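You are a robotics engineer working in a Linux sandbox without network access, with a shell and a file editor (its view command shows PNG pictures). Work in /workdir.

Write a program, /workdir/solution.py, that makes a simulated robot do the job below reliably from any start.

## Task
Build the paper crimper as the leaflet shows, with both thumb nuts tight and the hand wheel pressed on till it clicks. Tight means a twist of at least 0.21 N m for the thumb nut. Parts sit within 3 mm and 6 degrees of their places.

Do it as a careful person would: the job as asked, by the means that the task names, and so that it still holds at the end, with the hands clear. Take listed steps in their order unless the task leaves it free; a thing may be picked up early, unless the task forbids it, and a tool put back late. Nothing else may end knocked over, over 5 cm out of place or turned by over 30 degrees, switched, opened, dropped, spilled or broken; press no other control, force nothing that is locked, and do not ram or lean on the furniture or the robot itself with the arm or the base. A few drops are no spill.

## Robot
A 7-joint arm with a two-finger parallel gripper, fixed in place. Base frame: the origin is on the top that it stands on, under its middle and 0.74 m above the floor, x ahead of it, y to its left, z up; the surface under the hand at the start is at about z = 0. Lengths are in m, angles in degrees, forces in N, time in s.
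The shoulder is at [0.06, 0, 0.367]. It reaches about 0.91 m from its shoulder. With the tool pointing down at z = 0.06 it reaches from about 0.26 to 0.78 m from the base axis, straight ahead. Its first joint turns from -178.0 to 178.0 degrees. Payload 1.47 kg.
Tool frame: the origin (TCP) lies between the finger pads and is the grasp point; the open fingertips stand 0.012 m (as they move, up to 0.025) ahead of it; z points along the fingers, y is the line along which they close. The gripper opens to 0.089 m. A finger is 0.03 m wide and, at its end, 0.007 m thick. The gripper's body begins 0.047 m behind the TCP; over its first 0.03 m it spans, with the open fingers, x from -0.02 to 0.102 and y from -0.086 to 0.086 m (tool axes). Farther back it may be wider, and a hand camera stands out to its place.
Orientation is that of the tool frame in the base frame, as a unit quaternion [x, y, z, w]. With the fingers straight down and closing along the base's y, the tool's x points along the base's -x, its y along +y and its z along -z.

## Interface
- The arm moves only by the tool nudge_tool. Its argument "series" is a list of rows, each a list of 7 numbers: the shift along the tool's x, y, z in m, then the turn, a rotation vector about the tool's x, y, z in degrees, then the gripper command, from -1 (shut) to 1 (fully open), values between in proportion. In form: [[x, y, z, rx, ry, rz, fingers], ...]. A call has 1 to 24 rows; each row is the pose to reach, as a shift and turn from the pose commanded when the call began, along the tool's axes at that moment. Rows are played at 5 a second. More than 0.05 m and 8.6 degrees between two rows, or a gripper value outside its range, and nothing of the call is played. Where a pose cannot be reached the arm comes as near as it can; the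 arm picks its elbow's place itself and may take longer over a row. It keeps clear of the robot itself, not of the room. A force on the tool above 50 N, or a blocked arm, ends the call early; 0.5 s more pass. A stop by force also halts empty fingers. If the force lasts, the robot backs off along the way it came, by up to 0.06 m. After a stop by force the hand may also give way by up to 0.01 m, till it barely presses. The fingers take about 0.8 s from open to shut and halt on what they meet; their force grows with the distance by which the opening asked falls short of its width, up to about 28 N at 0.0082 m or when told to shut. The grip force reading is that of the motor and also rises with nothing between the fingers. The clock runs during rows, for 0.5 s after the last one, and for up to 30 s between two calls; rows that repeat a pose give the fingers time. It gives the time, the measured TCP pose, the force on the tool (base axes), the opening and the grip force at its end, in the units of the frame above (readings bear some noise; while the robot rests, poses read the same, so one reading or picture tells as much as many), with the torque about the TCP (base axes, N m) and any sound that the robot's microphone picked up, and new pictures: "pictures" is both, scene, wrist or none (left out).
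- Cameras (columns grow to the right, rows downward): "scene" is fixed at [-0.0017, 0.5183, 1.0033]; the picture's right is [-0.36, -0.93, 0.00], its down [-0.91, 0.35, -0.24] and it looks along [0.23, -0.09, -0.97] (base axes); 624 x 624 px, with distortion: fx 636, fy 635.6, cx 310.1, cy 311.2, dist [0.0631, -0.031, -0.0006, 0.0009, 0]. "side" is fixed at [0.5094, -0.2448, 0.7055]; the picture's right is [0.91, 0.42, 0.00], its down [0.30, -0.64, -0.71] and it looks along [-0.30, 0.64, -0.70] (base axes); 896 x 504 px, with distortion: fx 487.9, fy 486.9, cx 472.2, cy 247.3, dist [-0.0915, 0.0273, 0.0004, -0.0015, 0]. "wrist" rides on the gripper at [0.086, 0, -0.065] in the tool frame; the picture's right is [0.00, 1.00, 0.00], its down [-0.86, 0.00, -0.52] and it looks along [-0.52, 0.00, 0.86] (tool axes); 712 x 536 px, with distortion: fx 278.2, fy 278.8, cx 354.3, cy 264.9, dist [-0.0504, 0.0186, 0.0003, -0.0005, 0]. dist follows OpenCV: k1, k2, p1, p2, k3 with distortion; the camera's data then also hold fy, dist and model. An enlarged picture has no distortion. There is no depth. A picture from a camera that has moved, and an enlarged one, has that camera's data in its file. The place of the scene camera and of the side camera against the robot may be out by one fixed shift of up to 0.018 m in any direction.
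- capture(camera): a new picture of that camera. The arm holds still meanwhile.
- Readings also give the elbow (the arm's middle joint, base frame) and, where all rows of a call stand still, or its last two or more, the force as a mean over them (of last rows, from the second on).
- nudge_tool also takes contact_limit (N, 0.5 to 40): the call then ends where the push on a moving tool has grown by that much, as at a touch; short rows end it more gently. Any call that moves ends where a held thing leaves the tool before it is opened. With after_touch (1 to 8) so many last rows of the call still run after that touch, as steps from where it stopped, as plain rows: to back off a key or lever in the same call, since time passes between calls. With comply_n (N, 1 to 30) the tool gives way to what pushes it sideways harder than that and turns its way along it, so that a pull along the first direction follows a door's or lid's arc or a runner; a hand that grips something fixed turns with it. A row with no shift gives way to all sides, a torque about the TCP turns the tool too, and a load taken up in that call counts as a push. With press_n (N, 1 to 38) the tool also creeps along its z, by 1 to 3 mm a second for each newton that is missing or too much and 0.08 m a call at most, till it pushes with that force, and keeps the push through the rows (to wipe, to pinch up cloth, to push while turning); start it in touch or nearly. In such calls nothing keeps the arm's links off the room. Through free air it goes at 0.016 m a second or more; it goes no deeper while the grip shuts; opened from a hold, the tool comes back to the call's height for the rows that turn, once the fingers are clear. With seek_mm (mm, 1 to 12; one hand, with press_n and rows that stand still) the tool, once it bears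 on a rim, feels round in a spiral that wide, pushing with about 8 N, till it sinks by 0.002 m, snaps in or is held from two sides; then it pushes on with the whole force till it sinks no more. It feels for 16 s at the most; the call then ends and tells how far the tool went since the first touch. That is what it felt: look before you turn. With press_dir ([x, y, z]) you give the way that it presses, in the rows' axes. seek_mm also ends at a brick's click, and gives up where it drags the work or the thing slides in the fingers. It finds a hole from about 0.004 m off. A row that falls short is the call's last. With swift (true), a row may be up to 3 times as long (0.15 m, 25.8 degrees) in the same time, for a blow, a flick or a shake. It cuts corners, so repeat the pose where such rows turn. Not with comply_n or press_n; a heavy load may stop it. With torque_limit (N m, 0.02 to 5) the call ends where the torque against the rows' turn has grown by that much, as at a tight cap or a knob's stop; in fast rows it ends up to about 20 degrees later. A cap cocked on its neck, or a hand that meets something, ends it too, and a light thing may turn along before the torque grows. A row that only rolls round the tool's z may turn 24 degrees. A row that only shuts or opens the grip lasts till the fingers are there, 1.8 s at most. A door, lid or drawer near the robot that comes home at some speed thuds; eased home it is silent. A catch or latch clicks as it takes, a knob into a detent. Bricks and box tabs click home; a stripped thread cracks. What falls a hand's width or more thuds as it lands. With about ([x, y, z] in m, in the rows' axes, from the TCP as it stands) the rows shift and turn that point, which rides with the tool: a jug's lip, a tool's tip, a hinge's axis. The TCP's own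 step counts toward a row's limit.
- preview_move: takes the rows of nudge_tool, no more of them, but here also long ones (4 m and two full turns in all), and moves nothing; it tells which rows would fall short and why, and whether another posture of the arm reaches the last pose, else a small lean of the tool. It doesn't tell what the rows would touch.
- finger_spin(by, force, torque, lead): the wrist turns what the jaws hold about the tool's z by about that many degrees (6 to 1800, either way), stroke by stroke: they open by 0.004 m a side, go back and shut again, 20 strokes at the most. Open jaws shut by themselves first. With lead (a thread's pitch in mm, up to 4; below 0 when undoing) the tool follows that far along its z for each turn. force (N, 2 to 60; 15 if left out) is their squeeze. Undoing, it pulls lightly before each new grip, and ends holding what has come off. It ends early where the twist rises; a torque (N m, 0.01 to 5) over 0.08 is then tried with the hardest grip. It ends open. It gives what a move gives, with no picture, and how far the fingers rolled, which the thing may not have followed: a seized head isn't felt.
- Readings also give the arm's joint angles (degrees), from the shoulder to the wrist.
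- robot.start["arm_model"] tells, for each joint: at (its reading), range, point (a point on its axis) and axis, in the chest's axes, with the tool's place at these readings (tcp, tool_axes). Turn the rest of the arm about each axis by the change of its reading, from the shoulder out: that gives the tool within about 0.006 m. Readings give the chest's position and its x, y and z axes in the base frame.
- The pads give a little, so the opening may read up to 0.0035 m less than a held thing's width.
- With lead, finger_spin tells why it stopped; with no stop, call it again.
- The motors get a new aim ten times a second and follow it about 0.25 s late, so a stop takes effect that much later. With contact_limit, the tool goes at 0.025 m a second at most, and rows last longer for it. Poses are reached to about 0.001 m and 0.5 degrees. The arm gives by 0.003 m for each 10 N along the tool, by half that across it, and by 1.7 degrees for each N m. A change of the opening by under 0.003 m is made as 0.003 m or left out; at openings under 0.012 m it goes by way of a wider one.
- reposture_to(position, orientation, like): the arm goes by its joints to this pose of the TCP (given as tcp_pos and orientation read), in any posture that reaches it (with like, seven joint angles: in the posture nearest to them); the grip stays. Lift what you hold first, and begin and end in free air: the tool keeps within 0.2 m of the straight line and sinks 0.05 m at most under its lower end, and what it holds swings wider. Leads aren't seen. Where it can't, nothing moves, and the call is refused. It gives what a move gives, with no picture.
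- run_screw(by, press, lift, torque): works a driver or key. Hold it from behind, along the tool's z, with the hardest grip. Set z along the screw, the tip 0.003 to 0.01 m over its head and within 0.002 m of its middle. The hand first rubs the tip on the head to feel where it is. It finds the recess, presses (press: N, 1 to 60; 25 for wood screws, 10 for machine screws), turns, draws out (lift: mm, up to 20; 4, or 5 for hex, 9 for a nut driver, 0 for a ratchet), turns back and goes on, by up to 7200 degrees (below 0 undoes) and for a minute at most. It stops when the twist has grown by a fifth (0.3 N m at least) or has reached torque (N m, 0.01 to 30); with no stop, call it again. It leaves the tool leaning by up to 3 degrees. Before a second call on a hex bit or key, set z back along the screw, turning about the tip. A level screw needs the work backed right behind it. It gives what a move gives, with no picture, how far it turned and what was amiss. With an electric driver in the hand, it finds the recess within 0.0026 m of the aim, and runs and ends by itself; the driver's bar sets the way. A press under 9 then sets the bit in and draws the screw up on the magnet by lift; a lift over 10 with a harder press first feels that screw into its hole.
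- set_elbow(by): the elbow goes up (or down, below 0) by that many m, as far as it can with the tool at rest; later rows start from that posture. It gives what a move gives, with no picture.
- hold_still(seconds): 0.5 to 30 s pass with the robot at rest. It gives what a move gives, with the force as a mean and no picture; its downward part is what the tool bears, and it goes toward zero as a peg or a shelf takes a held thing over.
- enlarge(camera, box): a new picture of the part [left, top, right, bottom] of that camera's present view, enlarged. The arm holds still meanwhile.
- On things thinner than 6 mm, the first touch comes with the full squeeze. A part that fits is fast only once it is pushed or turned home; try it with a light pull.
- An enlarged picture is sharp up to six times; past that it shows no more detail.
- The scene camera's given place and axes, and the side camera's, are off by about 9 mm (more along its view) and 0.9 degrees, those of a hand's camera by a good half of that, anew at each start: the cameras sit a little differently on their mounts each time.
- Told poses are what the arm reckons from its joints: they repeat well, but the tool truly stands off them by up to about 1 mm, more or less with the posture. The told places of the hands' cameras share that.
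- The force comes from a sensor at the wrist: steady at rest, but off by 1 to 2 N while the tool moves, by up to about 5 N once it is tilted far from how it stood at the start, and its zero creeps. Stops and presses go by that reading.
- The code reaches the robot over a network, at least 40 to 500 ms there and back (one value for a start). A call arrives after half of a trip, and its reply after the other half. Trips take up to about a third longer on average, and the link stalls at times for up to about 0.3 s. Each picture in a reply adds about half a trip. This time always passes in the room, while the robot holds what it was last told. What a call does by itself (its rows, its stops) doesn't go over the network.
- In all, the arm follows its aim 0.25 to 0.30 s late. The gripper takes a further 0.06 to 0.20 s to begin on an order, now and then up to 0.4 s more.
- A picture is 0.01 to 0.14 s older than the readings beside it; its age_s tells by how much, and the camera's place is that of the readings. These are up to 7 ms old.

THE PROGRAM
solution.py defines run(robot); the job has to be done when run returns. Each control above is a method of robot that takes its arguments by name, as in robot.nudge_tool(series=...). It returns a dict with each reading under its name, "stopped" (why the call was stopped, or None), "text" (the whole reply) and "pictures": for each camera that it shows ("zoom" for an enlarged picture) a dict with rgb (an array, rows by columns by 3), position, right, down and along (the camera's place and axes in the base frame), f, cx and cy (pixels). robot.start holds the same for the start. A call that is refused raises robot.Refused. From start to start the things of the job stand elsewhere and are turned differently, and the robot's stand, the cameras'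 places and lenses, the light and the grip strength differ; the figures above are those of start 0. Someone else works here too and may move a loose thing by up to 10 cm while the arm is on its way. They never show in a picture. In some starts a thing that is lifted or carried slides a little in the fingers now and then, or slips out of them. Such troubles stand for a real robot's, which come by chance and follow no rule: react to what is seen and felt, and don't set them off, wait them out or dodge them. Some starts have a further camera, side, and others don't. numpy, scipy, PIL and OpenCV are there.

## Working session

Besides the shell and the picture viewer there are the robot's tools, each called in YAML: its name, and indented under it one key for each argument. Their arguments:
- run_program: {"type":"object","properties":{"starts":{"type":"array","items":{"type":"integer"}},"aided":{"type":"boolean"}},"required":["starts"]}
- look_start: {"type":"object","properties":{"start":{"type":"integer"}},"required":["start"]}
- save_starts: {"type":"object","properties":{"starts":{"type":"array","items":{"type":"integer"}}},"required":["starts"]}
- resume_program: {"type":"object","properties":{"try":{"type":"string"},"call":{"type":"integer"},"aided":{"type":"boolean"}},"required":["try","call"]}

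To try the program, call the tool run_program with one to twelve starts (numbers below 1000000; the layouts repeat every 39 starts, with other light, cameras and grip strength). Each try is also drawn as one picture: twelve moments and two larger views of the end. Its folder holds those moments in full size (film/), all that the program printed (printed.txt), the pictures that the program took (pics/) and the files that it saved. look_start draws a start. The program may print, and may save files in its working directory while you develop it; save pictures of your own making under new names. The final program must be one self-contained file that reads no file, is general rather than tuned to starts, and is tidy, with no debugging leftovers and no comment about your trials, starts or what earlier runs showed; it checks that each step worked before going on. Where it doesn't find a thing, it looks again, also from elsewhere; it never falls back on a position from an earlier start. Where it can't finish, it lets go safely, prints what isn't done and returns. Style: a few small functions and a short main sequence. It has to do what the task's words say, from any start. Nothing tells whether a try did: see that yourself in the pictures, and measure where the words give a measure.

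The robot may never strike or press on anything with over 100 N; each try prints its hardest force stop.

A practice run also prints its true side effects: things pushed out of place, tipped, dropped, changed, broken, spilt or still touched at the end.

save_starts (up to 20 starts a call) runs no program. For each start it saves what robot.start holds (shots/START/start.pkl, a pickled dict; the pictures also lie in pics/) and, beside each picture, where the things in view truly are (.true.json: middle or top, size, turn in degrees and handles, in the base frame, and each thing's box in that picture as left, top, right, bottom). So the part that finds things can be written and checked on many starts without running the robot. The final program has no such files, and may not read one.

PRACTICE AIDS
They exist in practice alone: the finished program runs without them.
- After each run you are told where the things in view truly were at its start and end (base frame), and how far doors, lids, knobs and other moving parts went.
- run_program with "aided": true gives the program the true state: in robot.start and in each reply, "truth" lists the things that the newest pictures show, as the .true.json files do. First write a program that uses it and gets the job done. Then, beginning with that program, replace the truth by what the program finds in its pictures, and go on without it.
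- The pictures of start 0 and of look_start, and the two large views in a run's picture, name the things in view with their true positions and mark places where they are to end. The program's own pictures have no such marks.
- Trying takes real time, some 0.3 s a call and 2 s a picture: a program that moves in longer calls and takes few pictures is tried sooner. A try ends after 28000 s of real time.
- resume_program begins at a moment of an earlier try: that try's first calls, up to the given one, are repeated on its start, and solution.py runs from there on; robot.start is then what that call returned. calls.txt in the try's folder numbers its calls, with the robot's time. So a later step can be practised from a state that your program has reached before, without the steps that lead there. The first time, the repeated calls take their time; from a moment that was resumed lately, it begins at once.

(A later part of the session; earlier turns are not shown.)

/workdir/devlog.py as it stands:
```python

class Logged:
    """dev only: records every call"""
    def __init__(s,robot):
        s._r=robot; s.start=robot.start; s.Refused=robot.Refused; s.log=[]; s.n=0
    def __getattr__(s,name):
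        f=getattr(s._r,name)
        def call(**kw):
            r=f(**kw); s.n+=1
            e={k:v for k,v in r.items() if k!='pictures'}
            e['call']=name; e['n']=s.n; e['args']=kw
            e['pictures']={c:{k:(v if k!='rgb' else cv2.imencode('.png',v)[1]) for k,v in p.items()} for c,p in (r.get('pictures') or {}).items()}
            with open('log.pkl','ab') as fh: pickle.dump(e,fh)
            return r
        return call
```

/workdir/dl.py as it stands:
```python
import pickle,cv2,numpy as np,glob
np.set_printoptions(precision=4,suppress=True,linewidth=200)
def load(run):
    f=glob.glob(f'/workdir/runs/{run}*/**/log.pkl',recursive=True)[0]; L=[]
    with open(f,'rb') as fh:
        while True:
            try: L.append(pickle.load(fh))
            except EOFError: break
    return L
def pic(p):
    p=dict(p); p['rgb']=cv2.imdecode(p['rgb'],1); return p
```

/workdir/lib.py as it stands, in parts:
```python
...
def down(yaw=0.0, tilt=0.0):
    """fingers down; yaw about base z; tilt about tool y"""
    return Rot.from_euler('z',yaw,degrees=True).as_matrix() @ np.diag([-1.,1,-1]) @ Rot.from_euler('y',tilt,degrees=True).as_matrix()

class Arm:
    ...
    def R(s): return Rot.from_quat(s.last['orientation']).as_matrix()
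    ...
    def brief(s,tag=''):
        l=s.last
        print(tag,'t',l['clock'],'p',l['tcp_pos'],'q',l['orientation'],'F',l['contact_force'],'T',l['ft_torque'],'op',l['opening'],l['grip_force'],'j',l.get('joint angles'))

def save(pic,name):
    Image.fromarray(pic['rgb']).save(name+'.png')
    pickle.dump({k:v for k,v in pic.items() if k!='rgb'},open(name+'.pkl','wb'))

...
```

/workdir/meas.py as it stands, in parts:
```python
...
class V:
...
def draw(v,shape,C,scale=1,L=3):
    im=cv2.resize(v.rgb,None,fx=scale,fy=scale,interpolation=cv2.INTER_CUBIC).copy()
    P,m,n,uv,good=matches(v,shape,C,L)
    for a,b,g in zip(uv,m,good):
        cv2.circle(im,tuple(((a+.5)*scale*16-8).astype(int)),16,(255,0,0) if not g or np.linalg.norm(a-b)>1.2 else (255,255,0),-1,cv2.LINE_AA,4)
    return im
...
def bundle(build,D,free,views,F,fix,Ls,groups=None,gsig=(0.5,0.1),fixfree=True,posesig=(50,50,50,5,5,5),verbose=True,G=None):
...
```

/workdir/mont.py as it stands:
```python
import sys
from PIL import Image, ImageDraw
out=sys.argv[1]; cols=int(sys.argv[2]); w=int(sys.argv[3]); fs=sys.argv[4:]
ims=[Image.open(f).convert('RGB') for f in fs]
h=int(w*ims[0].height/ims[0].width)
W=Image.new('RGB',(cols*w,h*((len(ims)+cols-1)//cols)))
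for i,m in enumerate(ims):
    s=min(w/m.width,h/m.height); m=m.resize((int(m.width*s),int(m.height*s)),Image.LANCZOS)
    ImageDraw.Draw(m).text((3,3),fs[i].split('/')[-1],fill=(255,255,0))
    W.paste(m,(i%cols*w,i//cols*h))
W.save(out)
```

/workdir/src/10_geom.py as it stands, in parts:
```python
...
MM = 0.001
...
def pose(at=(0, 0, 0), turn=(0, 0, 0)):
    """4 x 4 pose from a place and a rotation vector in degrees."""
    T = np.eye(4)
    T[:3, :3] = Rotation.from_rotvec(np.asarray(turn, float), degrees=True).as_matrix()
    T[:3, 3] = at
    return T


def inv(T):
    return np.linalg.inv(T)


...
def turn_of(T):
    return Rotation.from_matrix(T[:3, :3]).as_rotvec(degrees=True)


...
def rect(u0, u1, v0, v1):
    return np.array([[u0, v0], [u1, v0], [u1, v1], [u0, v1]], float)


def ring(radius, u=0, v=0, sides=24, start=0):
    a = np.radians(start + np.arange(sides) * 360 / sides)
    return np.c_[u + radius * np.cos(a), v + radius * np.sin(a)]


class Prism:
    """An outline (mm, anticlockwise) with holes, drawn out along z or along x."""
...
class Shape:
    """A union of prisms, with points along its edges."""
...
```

View /workdir/pics/a.png

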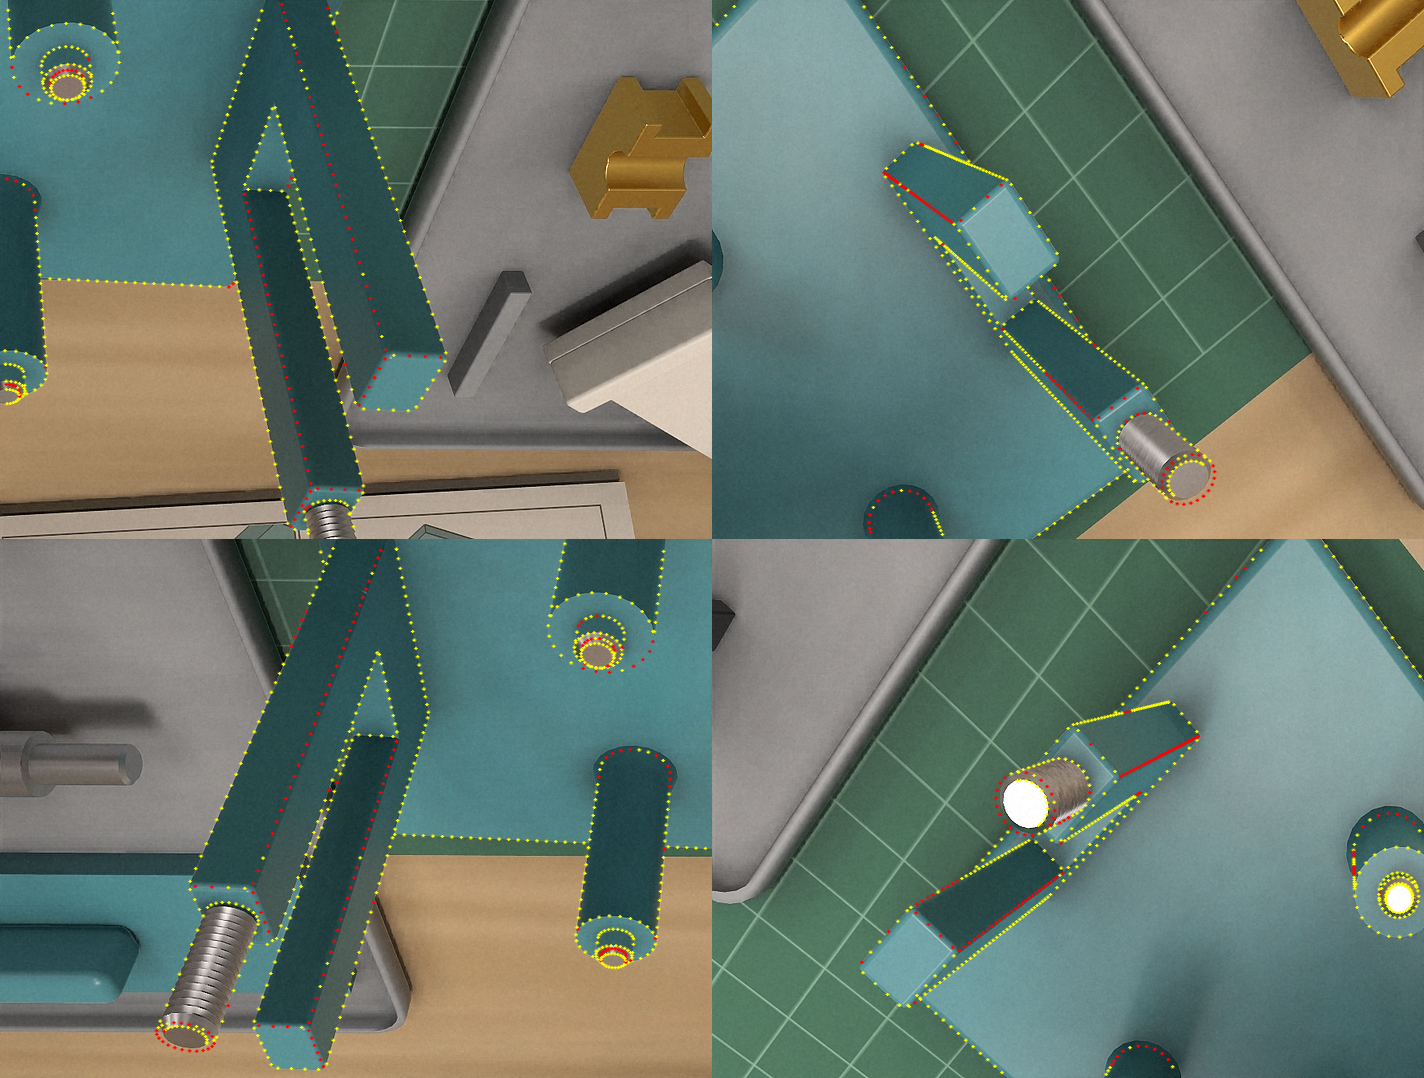

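```bash
cd /workdir; python3 -c "
from dl import *
from PIL import Image
L=load('007')
Z=[e for e in L if 'zoom' in e['pictures']]
print([e['n'] for e in Z])
ims=[cv2.resize(pic(e['pictures']['zoom'])['rgb'],(475,360),interpolation=cv2.INTER_AREA) for e in Z[30:50]]
Image.fromarray(np.vstack([np.hstack(ims[i:i+4]) for i in (0,4,8,16)])).save('pics/a.png')
"
```

```text
[3, 4, 5, 8, 9, 10, 13, 14, 15, 18, 19, 20, 23, 24, 25, 28, 29, 30, 33, 34, 35, 38, 39, 40, 43, 44, 45, 48, 49, 50, 55, 56, 57, 58, 61, 62, 63, 64, 67, 68, 69, 70, 73, 74, 75, 76, 79, 80, 81, 82, 85, 88, 91, 98, 99, 100, 101, 104, 105, 106, 107, 110, 111, 112, 113, 116, 117, 118, 119, 122, 125, 128, 131]
```

View /workdir/pics/a.png

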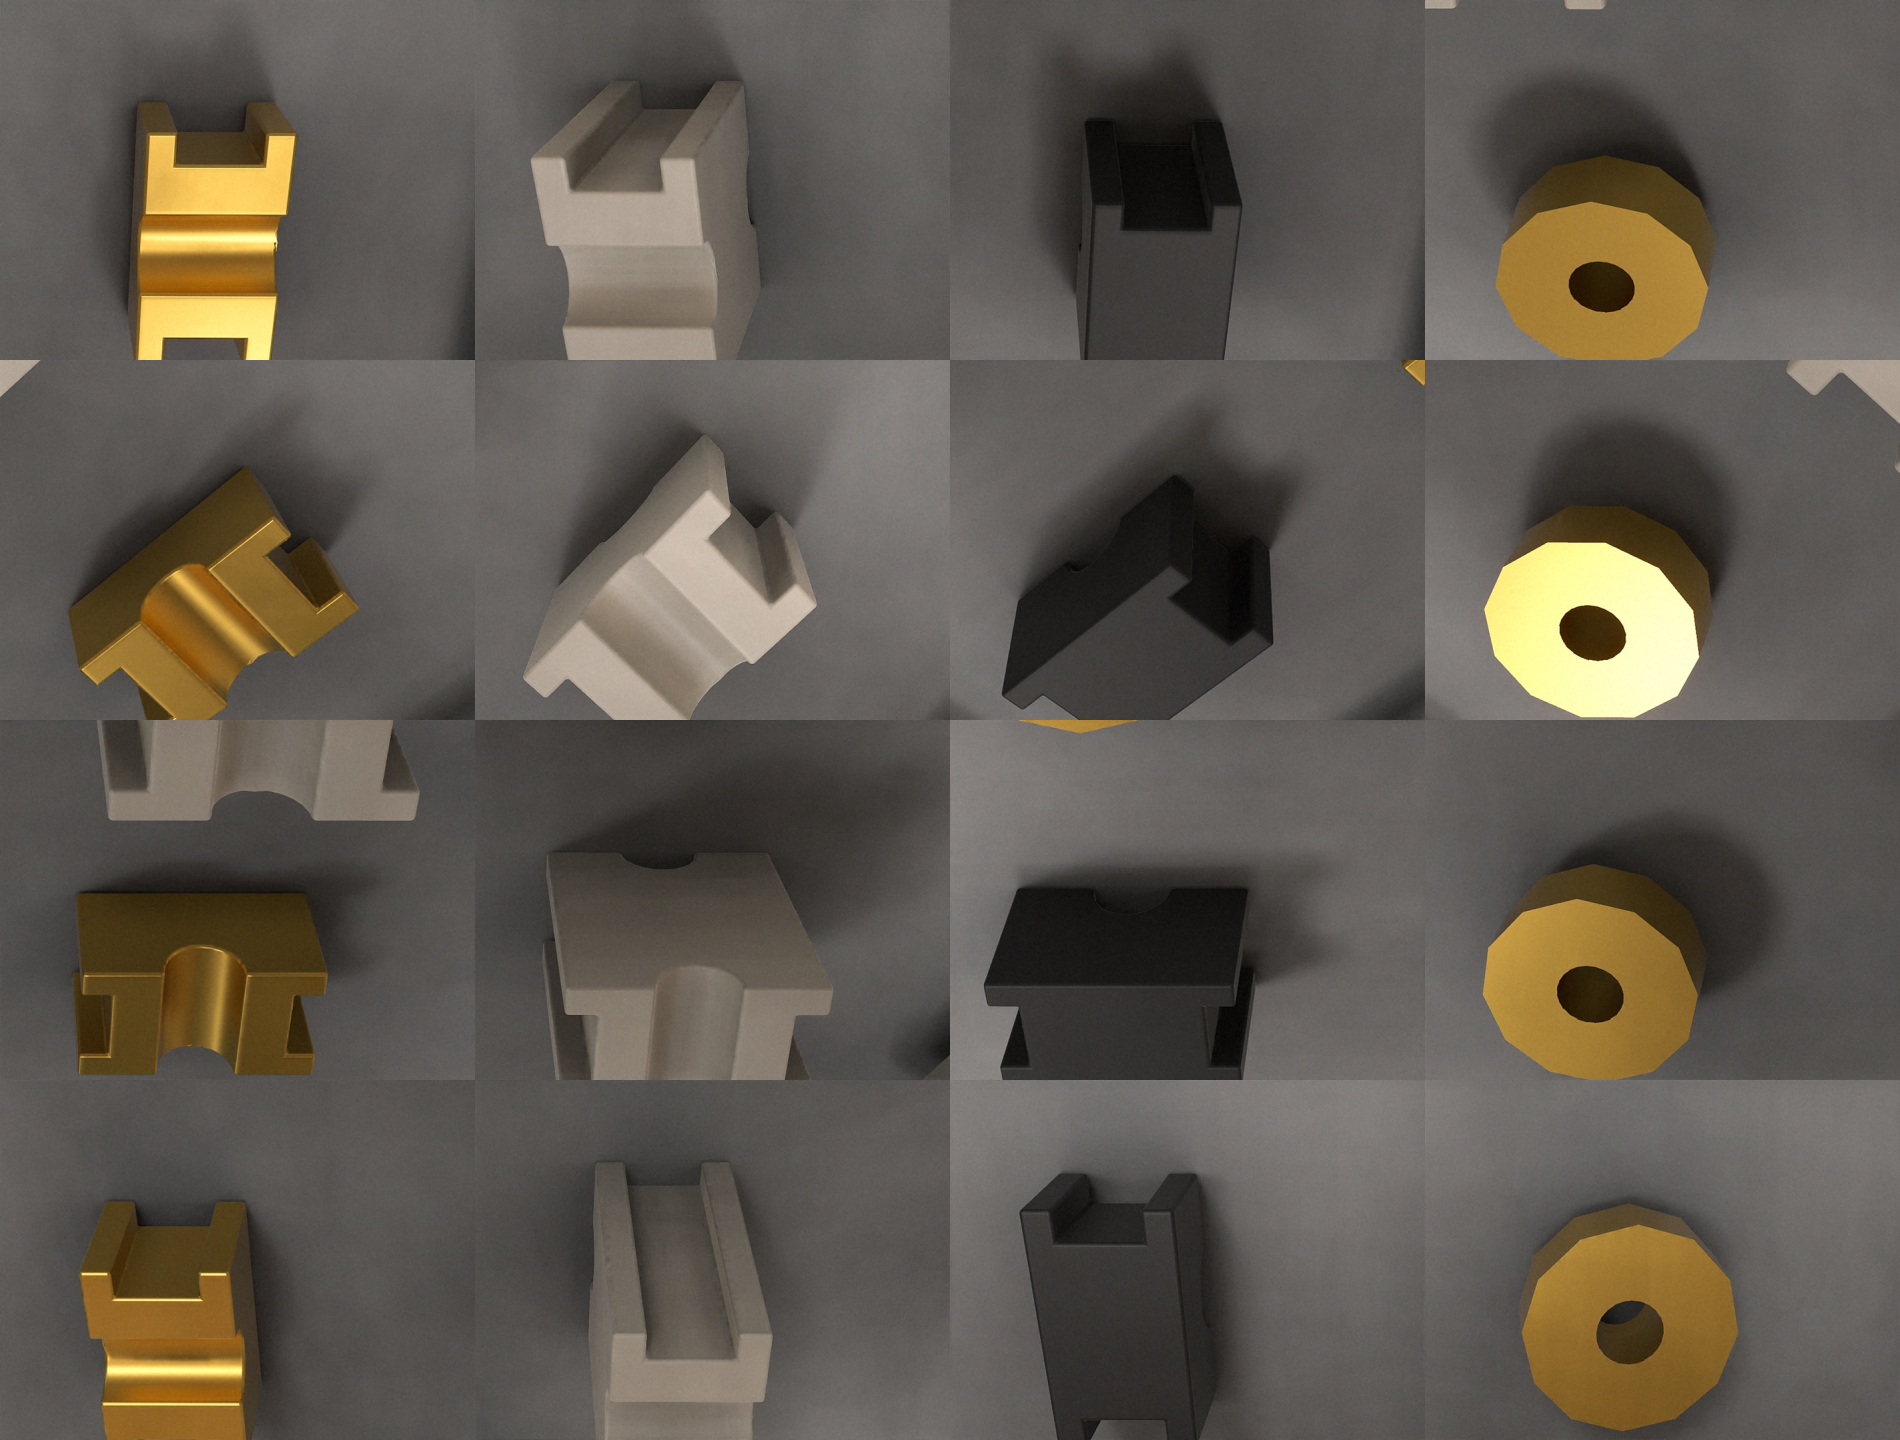

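```bash
cd /workdir; cat > m4.py <<'E'
exec(open('/workdir/meas.py').read())
import sys
L=load('007'); Zs=[e for e in L if 'zoom' in e['pictures']]
_,F,fix,_=pickle.load(open('frame1.pkl','rb'))
def VV(idx): return [V(Zs[i]['pictures']['zoom']) for i in idx]
def block(d):
    h=d['h']
    def prof(w):
        o=[[-w,0]]
        if 'rb' in d:
            a0=np.arcsin(np.clip(d['cb']/d['rb'],-1,1)); a=np.linspace(np.pi-a0,a0,9); o+=np.c_[d['rb']*np.cos(a),d['rb']*np.sin(a)-d['cb']].tolist()
        o+=[[w,0],[w,h]]
        if 'rt' in d:
            a0=np.arcsin(np.clip(d['ct']/d['rt'],-1,1)); a=np.linspace(a0,np.pi-a0,9); o+=np.c_[d['rt']*np.cos(a),h+d['ct']-d['rt']*np.sin(a)].tolist()
        return o+[[-w,h]]
    return Shape([Prism(prof(d['L']),s*d['g'],s*d['w'],'x',bevel=0.5) for s in (1,-1)]+[Prism(prof(d['web']),-d['g'],d['g'],'x',bevel=0.5)],step=1)
def nut(d):
    return Shape([Prism(ring(d['r'],sides=12),d['c'],d['h'],holes=[ring(d['hr'])]),Prism(ring(d['cr']),0,d['c'],holes=[ring(d['hr'])])],step=1)
def table(d):
    return Shape([Prism(rect(-d['L'],d['L'],-d['w'],d['w']),0,d['t'],holes=[ring(d['hr'],s*d['hx'],d['hy']) for s in (1,-1)],bevel=1)]+[Prism(rect(*sorted((s*d['L2'],s*d['f'])),-d['w2'],d['w2']),d['t'],d['h'],bevel=1) for s in (1,-1)],step=1.5)
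def roller(d):
    return Shape([Prism(ring(d['r']),-d['b'],d['b'],'x'),Prism(ring(d['cr']),d['b'],d['c'],'x'),Prism(ring(d['cr']),-d['b'],-d['c'],'x'),Prism(ring(d['sr']),d['c'],d['e1'],'x'),Prism(ring(d['sr']),-d['c'],-d['e2'],'x')],step=1.5)
def bridge(d):
    return Shape([Prism(rect(-d['L'],d['L'],-d['w'],d['w']),0,d['t'],holes=[ring(d['hr'],s*d['hx'],-s*d['hy']) for s in (1,-1)]),Prism(rect(-d['a'],d['a'],-d['b'],d['b']),d['t'],d['h'],bevel=2)],step=1.5)
def wheel(d):
    return Shape([Prism(ring(d['r'],sides=16,start=d['a']),0,d['t'],'x',holes=[ring(d['hr'])]),Prism(ring(d['r2'],sides=16,start=d['a']),d['t'],d['t2'],'x')],step=1)
from PIL import Image
def go(name,build,D,idx,at,yaw,Ls=(20,14,10,8,6,4,4,3,3),skip=(),showi=(0,1),ps=(5,5,5,.01,.01,3)):
    views=VV(idx); groups=list(range(len(views))); P=pose(np.array(at)+[-.001,-.0003,.0013],[0,0,yaw]); print(name)
    D,P,_,G=bundle(build,D,[],views,P,fix,Ls[:2],groups=groups,fixfree=False,verbose=False,posesig=ps,gsig=(.3,.05))
    D,P,_,G=bundle(build,D,[k for k in D if k not in skip],views,P,fix,Ls[2:],groups=groups,fixfree=False,verbose=False,G=G,posesig=ps,gsig=(.3,.05))
    print(P[:3,3]/MM,turn_of(P),[np.round(g[:3,3]/MM,1).tolist() for g in G])
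    return [draw(views[i],build(D),inv(views[i].told@fix)@P@G[i]) for i in showi]
if __name__=='__main__':
  B=dict(L=16,w=9.5,g=5.8,web=11.8)
  ims=[]
  ims+=go('saddle',block,dict(B,h=16,rt=5.5,ct=0.1),range(30,50,4),[.27,.51,.004],-90,showi=[1])
  ims+=go('spacer',block,dict(B,h=36.5,rt=5.5,ct=0.1,rb=5.5,cb=0.5),range(31,50,4),[.27,.57,.004],-90,showi=[2])
  ims+=go('keeper',block,dict(B,h=19,rb=5.5,cb=0.5),range(32,50,4),[.2,.51,.004],-90,showi=[1])
  ims+=go('nut',nut,dict(r=14,c=5,h=15,hr=4.2,cr=8),range(33,50,4),[.2,.57,.004],0,skip=('cr',),showi=[0])
  ims+=go('table',table,dict(L=50,w=24,t=6,hr=5,hx=26,hy=0,L2=50,f=43,w2=24,h=20),range(50,53),[.359,.568,.012],54,showi=[0],ps=(5,5,5,1,1,3))
  ims+=go('top',roller,dict(r=17.8,b=48,cr=8,c=68,sr=5,e1=92,e2=92),range(54,69,4),[.274,.095,.022],-90,showi=[1])
  ims+=go('drive',roller,dict(r=17.8,b=48,cr=8,c=68,sr=5,e1=114,e2=92),range(53,69,4),[.201,.095,.022],-90,showi=[2])
  ims+=go('bridge',bridge,dict(L=91,w=30,t=8,hr=5,hx=80,hy=20.2,a=35,b=6,h=28),range(55,69,4),[.36,.117,.004],-90,showi=[0])
  ims+=go('wheel',wheel,dict(r=25,a=11.25,t=23,t2=26,r2=22,hr=5.2),range(56,69,4),[.358,-.001,.029],-90,showi=[0])
  Image.fromarray(np.vstack([np.hstack(ims[i:i+3]) for i in (0,3,6)])).save('pics/a.png')
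E
time python3 m4.py | grep -v "'L': 16.0, 'w': 9.5"
```

```text
saddle
{'L': 15.96, 'w': 9.5, 'g': 5.29, 'web': 12.01, 'h': 15.63, 'rt': 5.31, 'ct': -0.03}
[269.1976 510.1715   6.3031] [ -0.0029  -0.0005 -90.0968] [[0.1, 0.0, -0.0], [0.2, 0.0, 0.0], [-0.0, -0.2, 0.0], [-0.2, -0.0, -0.1], [-0.0, 0.1, 0.0]]
spacer
{'L': 16.02, 'w': 9.44, 'g': 5.41, 'web': 12.11, 'h': 36.17, 'rt': 5.36, 'ct': 0.15, 'rb': 5.32, 'cb': 0.06}
[269.1484 570.1766   6.0857] [ -0.0002   0.0018 -90.0605] [[0.1, -0.0, -0.1], [0.2, 0.1, 0.1], [-0.0, -0.1, 0.0], [-0.2, -0.0, -0.0], [-0.1, 0.0, 0.1]]
keeper
{'L': 16.07, 'w': 9.37, 'g': 5.47, 'web': 11.95, 'h': 18.95, 'rb': 5.35, 'cb': 0.02}
[199.073  510.2168   6.067 ] [  0.0012   0.0013 -90.0564] [[-0.0, 0.0, 0.0], [0.2, 0.0, 0.1], [0.0, 0.0, 0.0], [-0.2, -0.1, -0.1], [-0.1, 0.0, 0.0]]
nut
{'r': 14.0, 'c': 5.0, 'h': 15.0, 'hr': 4.2, 'cr': 8.0}
{'r': 14.05, 'c': 4.99, 'h': 15.04, 'hr': 4.35, 'cr': 8.0}
[199.0985 570.2355   6.0307] [-0.0005  0.0003 -0.0849] [[0.0, -0.1, -0.1], [0.0, -0.2, 0.1], [-0.1, -0.0, 0.1], [0.0, 0.2, -0.0], [0.0, 0.1, 0.1]]
table
{'L': 50.0, 'w': 24.0, 't': 6.0, 'hr': 5.0, 'hx': 26.0, 'hy': 0.0, 'L2': 50.0, 'f': 43.0, 'w2': 24.0, 'h': 20.0}
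{'L': 50.08, 'w': 24.15, 't': 5.75, 'hr': 4.4, 'hx': 25.95, 'hy': -0.0, 'L2': 50.04, 'f': 42.03, 'w2': 24.08, 'h': 19.24}
[358.0455 568.3404  14.3663] [-0.203  -0.0704 53.651 ] [[0.1, 0.1, 0.0], [-0.0, -0.1, 0.1], [-0.1, -0.0, -0.1]]
top
{'r': 17.8, 'b': 48.0, 'cr': 8.0, 'c': 68.0, 'sr': 5.0, 'e1': 92.0, 'e2': 92.0}
{'r': 18.16, 'b': 48.68, 'cr': 8.01, 'c': 68.73, 'sr': 4.98, 'e1': 89.5, 'e2': 92.47}
[272.5818  93.9552  22.953 ] [  0.       0.0002 -90.1193] [[-0.0, -0.1, 0.0], [-0.0, 0.0, -0.0], [0.1, 0.0, 0.0], [-0.1, 0.1, -0.0]]
drive
{'r': 17.8, 'b': 48.0, 'cr': 8.0, 'c': 68.0, 'sr': 5.0, 'e1': 114.0, 'e2': 92.0}
{'r': 18.21, 'b': 48.36, 'cr': 7.97, 'c': 68.51, 'sr': 5.0, 'e1': 111.3, 'e2': 92.49}
[199.4495  93.7888  23.1052] [ -0.0002  -0.     -90.1253] [[0.0, -0.1, 0.0], [-0.0, -0.1, 0.0], [0.1, 0.1, -0.0], [-0.1, 0.2, -0.0]]
bridge
{'L': 91.0, 'w': 30.0, 't': 8.0, 'hr': 5.0, 'hx': 80.0, 'hy': 20.2, 'a': 35.0, 'b': 6.0, 'h': 28.0}
{'L': 91.13, 'w': 29.97, 't': 7.99, 'hr': 4.93, 'hx': 80.07, 'hy': 20.18, 'a': 33.86, 'b': 6.78, 'h': 27.45}
[358.8339 117.072    5.0036] [ -0.0011  -0.0021 -90.0842] [[-0.1, -0.1, 0.1], [-0.0, 0.1, 0.0], [0.1, -0.1, -0.2], [-0.0, 0.2, 0.1]]
wheel
{'r': 25.0, 'a': 11.25, 't': 23.0, 't2': 26.0, 'r2': 22.0, 'hr': 5.2}
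{'r': 25.05, 'a': 4.13, 't': 22.05, 't2': 25.7, 'r2': 21.08, 'hr': 5.55}
[356.8369  -1.0331  30.3198] [ -0.001   -0.0008 -90.0532] [[-0.0, 0.0, 0.1], [-0.1, 0.1, 0.0], [0.1, -0.1, -0.0], [-0.0, -0.0, -0.1]]
real	0m27.265s
user	0m35.073s
sys	0m0.228s
```

View /workdir/pics/a.png

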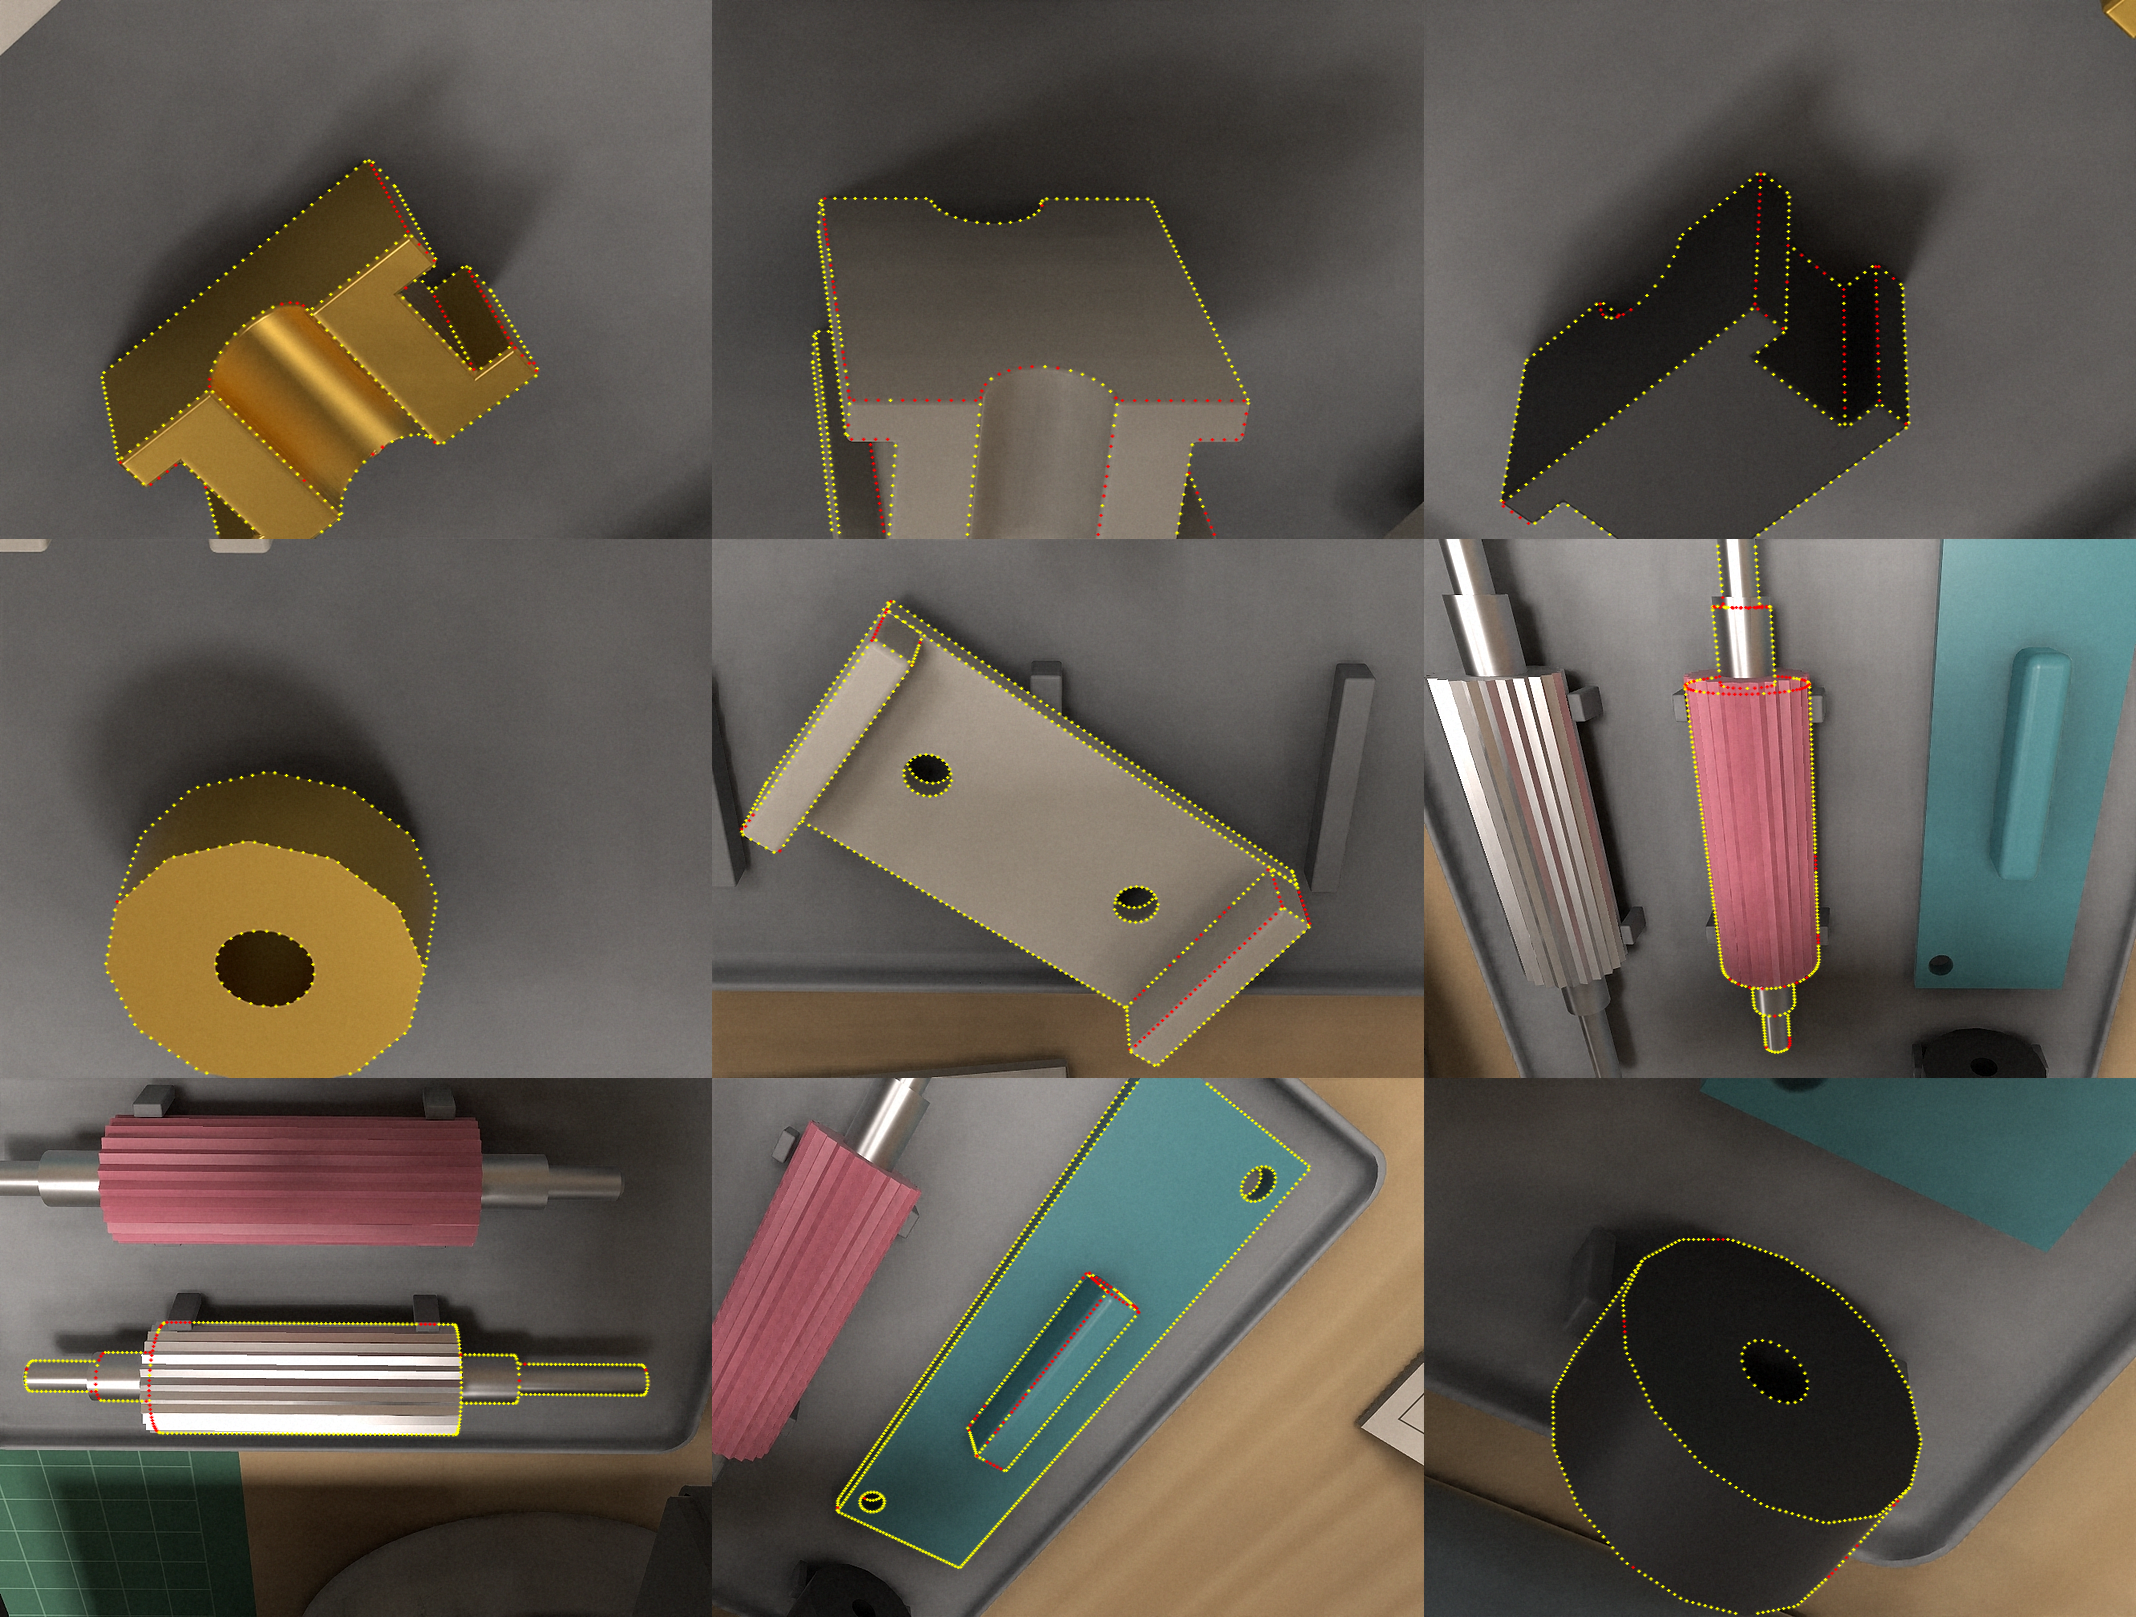

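```bash
cd /workdir; cat lib.py devlog.py > solution.py; cat >> solution.py <<'E'

def run(robot):
    robot=Logged(robot)
    a=Arm(robot)
    yaw0=0
    def mv(p,yaw,tilt=0,pictures='wrist',**kw):
        nonlocal yaw0
        if abs(yaw-yaw0)>100: a.go(None,down((yaw+yaw0)/2))
        yaw0=yaw
        a.go(p,down(yaw,tilt),**kw); a.go(p,down(yaw,tilt),pictures=pictures)
    def prev(p,R):
        d=a.R.T@(np.array(p)-a.p); w=Rot.from_matrix(a.R.T@R).as_rotvec(degrees=True)
        r=robot.preview_move(series=[[*map(float,d),*map(float,w),0.1]]); print(p,r['text'][:400]); return r
    mv([0.3,0.62,0.25],-90)
    mv([0.3,0.55,0.35],-90)
    mv([0.3,0.35,0.35],0)
    mv([0.3,0.15,0.35],-90)
    mv([0.32,0.0,0.25],-90)
    mv([0.32,0.15,0.3],-180)
    mv([0.32,0.0,0.2],-270)
    mv([0.3,0.05,0.25],-90)
    for g in (1,0.6,0.2,-0.2,-0.6,-1):
        a.go(g=g,hold=6); a.brief()
        robot.enlarge(camera='wrist',box=[150,280,560,535])
    a.go(g=0.1,hold=4)
    for p in ([0.2,-0.016,0.04],[0.19,0.085,0.04],[0.274,-0.005,0.04],[0.2,-0.08,0.04]):
        for lean in (0,10,20,30,40):
            print(lean,end=' ')
            r=prev(p,Rot.from_euler('y',lean,degrees=True).as_matrix()@down(-90))
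    print(r)
E
```

```text
(no output)
```

run_program:
  starts: [0]

```text
start 0: the program ran to its end; ended at 56 s after 50 calls; force stops 0; side effects: none; picture: runs/008_start0/film.png
truly, at the start (base frame, m): crimper frame middle [0.242, 0.335, 0.065], turned -94.0 degrees; brass saddle middle [0.2, 0.63, 0.012], turned -90.0 degrees; brass saddle middle [0.27, 0.51, 0.012], turned -90.0 degrees; white spacer middle [0.27, 0.69, 0.022], turned -90.0 degrees; white spacer middle [0.27, 0.57, 0.022], turned -90.0 degrees; black keeper middle [0.2, 0.51, 0.013], turned -90.0 degrees; black keeper middle [0.2, 0.69, 0.013], turned -90.0 degrees; drive roller middle [0.201, 0.084, 0.022], turned 180.0 degrees; top roller middle [0.274, 0.095, 0.022], turned 180.0 degrees; feed table middle [0.359, 0.568, 0.022], turned 54.0 degrees; feed table middle [0.112, 0.712, 0.017], turned 45.0 degrees; crimper bridge middle [0.36, 0.117, 0.018], turned -90.0 degrees; thumb nut middle [0.27, 0.63, 0.012], turned 180.0 degrees; thumb nut middle [0.2, 0.57, 0.012], turned 180.0 degrees; hand wheel middle [0.358, -0.014, 0.029], turned 180.0 degrees; bearing tray middle [0.28, 0.6, 0.006], turned -90.0 degrees
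truly, at the end (base frame, m): crimper frame middle [0.242, 0.335, 0.065], turned -94.0 degrees; brass saddle middle [0.2, 0.63, 0.012], turned -90.0 degrees; brass saddle middle [0.27, 0.51, 0.012], turned -90.0 degrees; white spacer middle [0.27, 0.69, 0.022], turned -90.0 degrees; white spacer middle [0.27, 0.57, 0.022], turned -90.0 degrees; black keeper middle [0.2, 0.51, 0.013], turned -90.0 degrees; black keeper middle [0.2, 0.69, 0.013], turned -90.0 degrees; drive roller middle [0.201, 0.084, 0.022], turned 180.0 degrees; top roller middle [0.274, 0.095, 0.022], turned 180.0 degrees; feed table middle [0.359, 0.568, 0.022], turned 54.0 degrees; feed table middle [0.112, 0.712, 0.017], turned 45.0 degrees; crimper bridge middle [0.36, 0.117, 0.018], turned -90.0 degrees; thumb nut middle [0.27, 0.63, 0.012], turned 180.0 degrees; thumb nut middle [0.2, 0.57, 0.012], turned 180.0 degrees; hand wheel middle [0.358, -0.014, 0.029], turned 180.0 degrees; roller tray middle [0.285, 0.087, 0.01], turned -90.0 degrees
0.0] op 0.018 0.0 j [34.5, -45.6, -23.3, 164.9, -19.1, 59.8, -62.4]
 t 50.0 p [0.3008, 0.0503, 0.25] q [0.707, 0.707, -0.001, -0.001] F [-0.1, 0.0, 0.0] T [0.0, -0.03, -0.01] op 0.0 23.3 j [34.5, -45.6, -23.3, 164.9, -19.1, 59.8, -62.4]
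0 [0.2, -0.016, 0.04] would fall short: row 1 (row 1: joint 4 at its end (1 is at the shoulder); short by 0.081 m and 0.0 degrees; no clear posture reaches the last pose from here; it does with the tool turned by [0.0, 15.0, 0.0] degrees about the base axes)
10 [0.2, -0.016, 0.04] would fall short: row 1 (row 1: joint 4 at its end (1 is at the shoulder); short by 0.023 m and 1.0 degrees; no clear posture reaches the last pose from here; it does with the tool turned by [0.0, 15.0, 0.0] degrees about the base axes)
20 [0.2, -0.016, 0.04] every row is in reach
30 [0.2, -0.016, 0.04] every row is in reach
40 [0.2, -0.016, 0.04] every row is in reach
0 [0.19, 0.085, 0.04] would fall short: row 1 (row 1: the arm would meet the robot's body; short by 0.025 m and 0.0 degrees; no clear posture reaches the last pose from here; it does with the tool turned by [0.0, 30.0, 0.0] degrees about the base axes)
10 [0.19, 0.085, 0.04] would fall short: row 1 (row 1: the arm would meet the robot's body; short by 0.012 m and 0.0 degrees; no clear posture reaches the last pose from here; it does with the tool turned by [0.0, 15.0, 0.0] degrees about the base axes)
20 [0.19, 0.085, 0.04] every row is in reach
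30 [0.19, 0.085, 0.04] every row is in reach
40 [0.19, 0.085, 0.04] every row is in reach
0 [0.274, -0.005, 0.04] every row is in reach
10 [0.274, -0.005, 0.04] every row is in reach
20 [0.274, -0.005, 0.04] every row is in reach
30 [0.274, -0.005, 0.04] every row is in reach
40 [0.274, -0.005, 0.04] every row is in reach
0 [0.2, -0.08, 0.04] would fall short: row 1 (row 1: the arm would meet the robot's body; short by 0.022 m and 0.0 degrees; no clear posture reaches the last pose from here; it does with the tool turned by [0.0, 15.0, 0.0] degrees about the base axes)
10 [0.2, -0.08, 0.04] would fall short: row 1 (row 1: the arm would meet the robot's body; short by 0.004 m and 0.0 degrees; no clear posture reaches the last pose from here; it does with the tool turned by [0.0, 15.0, 0.0] degrees about the base axes)
20 [0.2, -0.08, 0.04] every row is in reach
30 [0.2, -0.08, 0.04] every row is in reach
40 [0.2, -0.08, 0.04] every row is in reach
{'stopped': None, 'text': 'every row is in reach', 'every row is in reach': '', 'pictures': {}}
```

```bash
cd /workdir; python3 mont.py pics/a.png 3 712 $(ls runs/008_start0/pics/*wrist.png | tail -8) runs/008_start0/pics/000_side.png; python3 mont.py pics/b.png 3 600 $(ls runs/008_start0/pics/*zoom.png); ls runs/008_start0/pics/*wrist.png
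```

```text
runs/008_start0/pics/000_wrist.png
runs/008_start0/pics/002_wrist.png
runs/008_start0/pics/005_wrist.png
runs/008_start0/pics/007_wrist.png
runs/008_start0/pics/010_wrist.png
runs/008_start0/pics/013_wrist.png
runs/008_start0/pics/015_wrist.png
runs/008_start0/pics/018_wrist.png
runs/008_start0/pics/022_wrist.png
```

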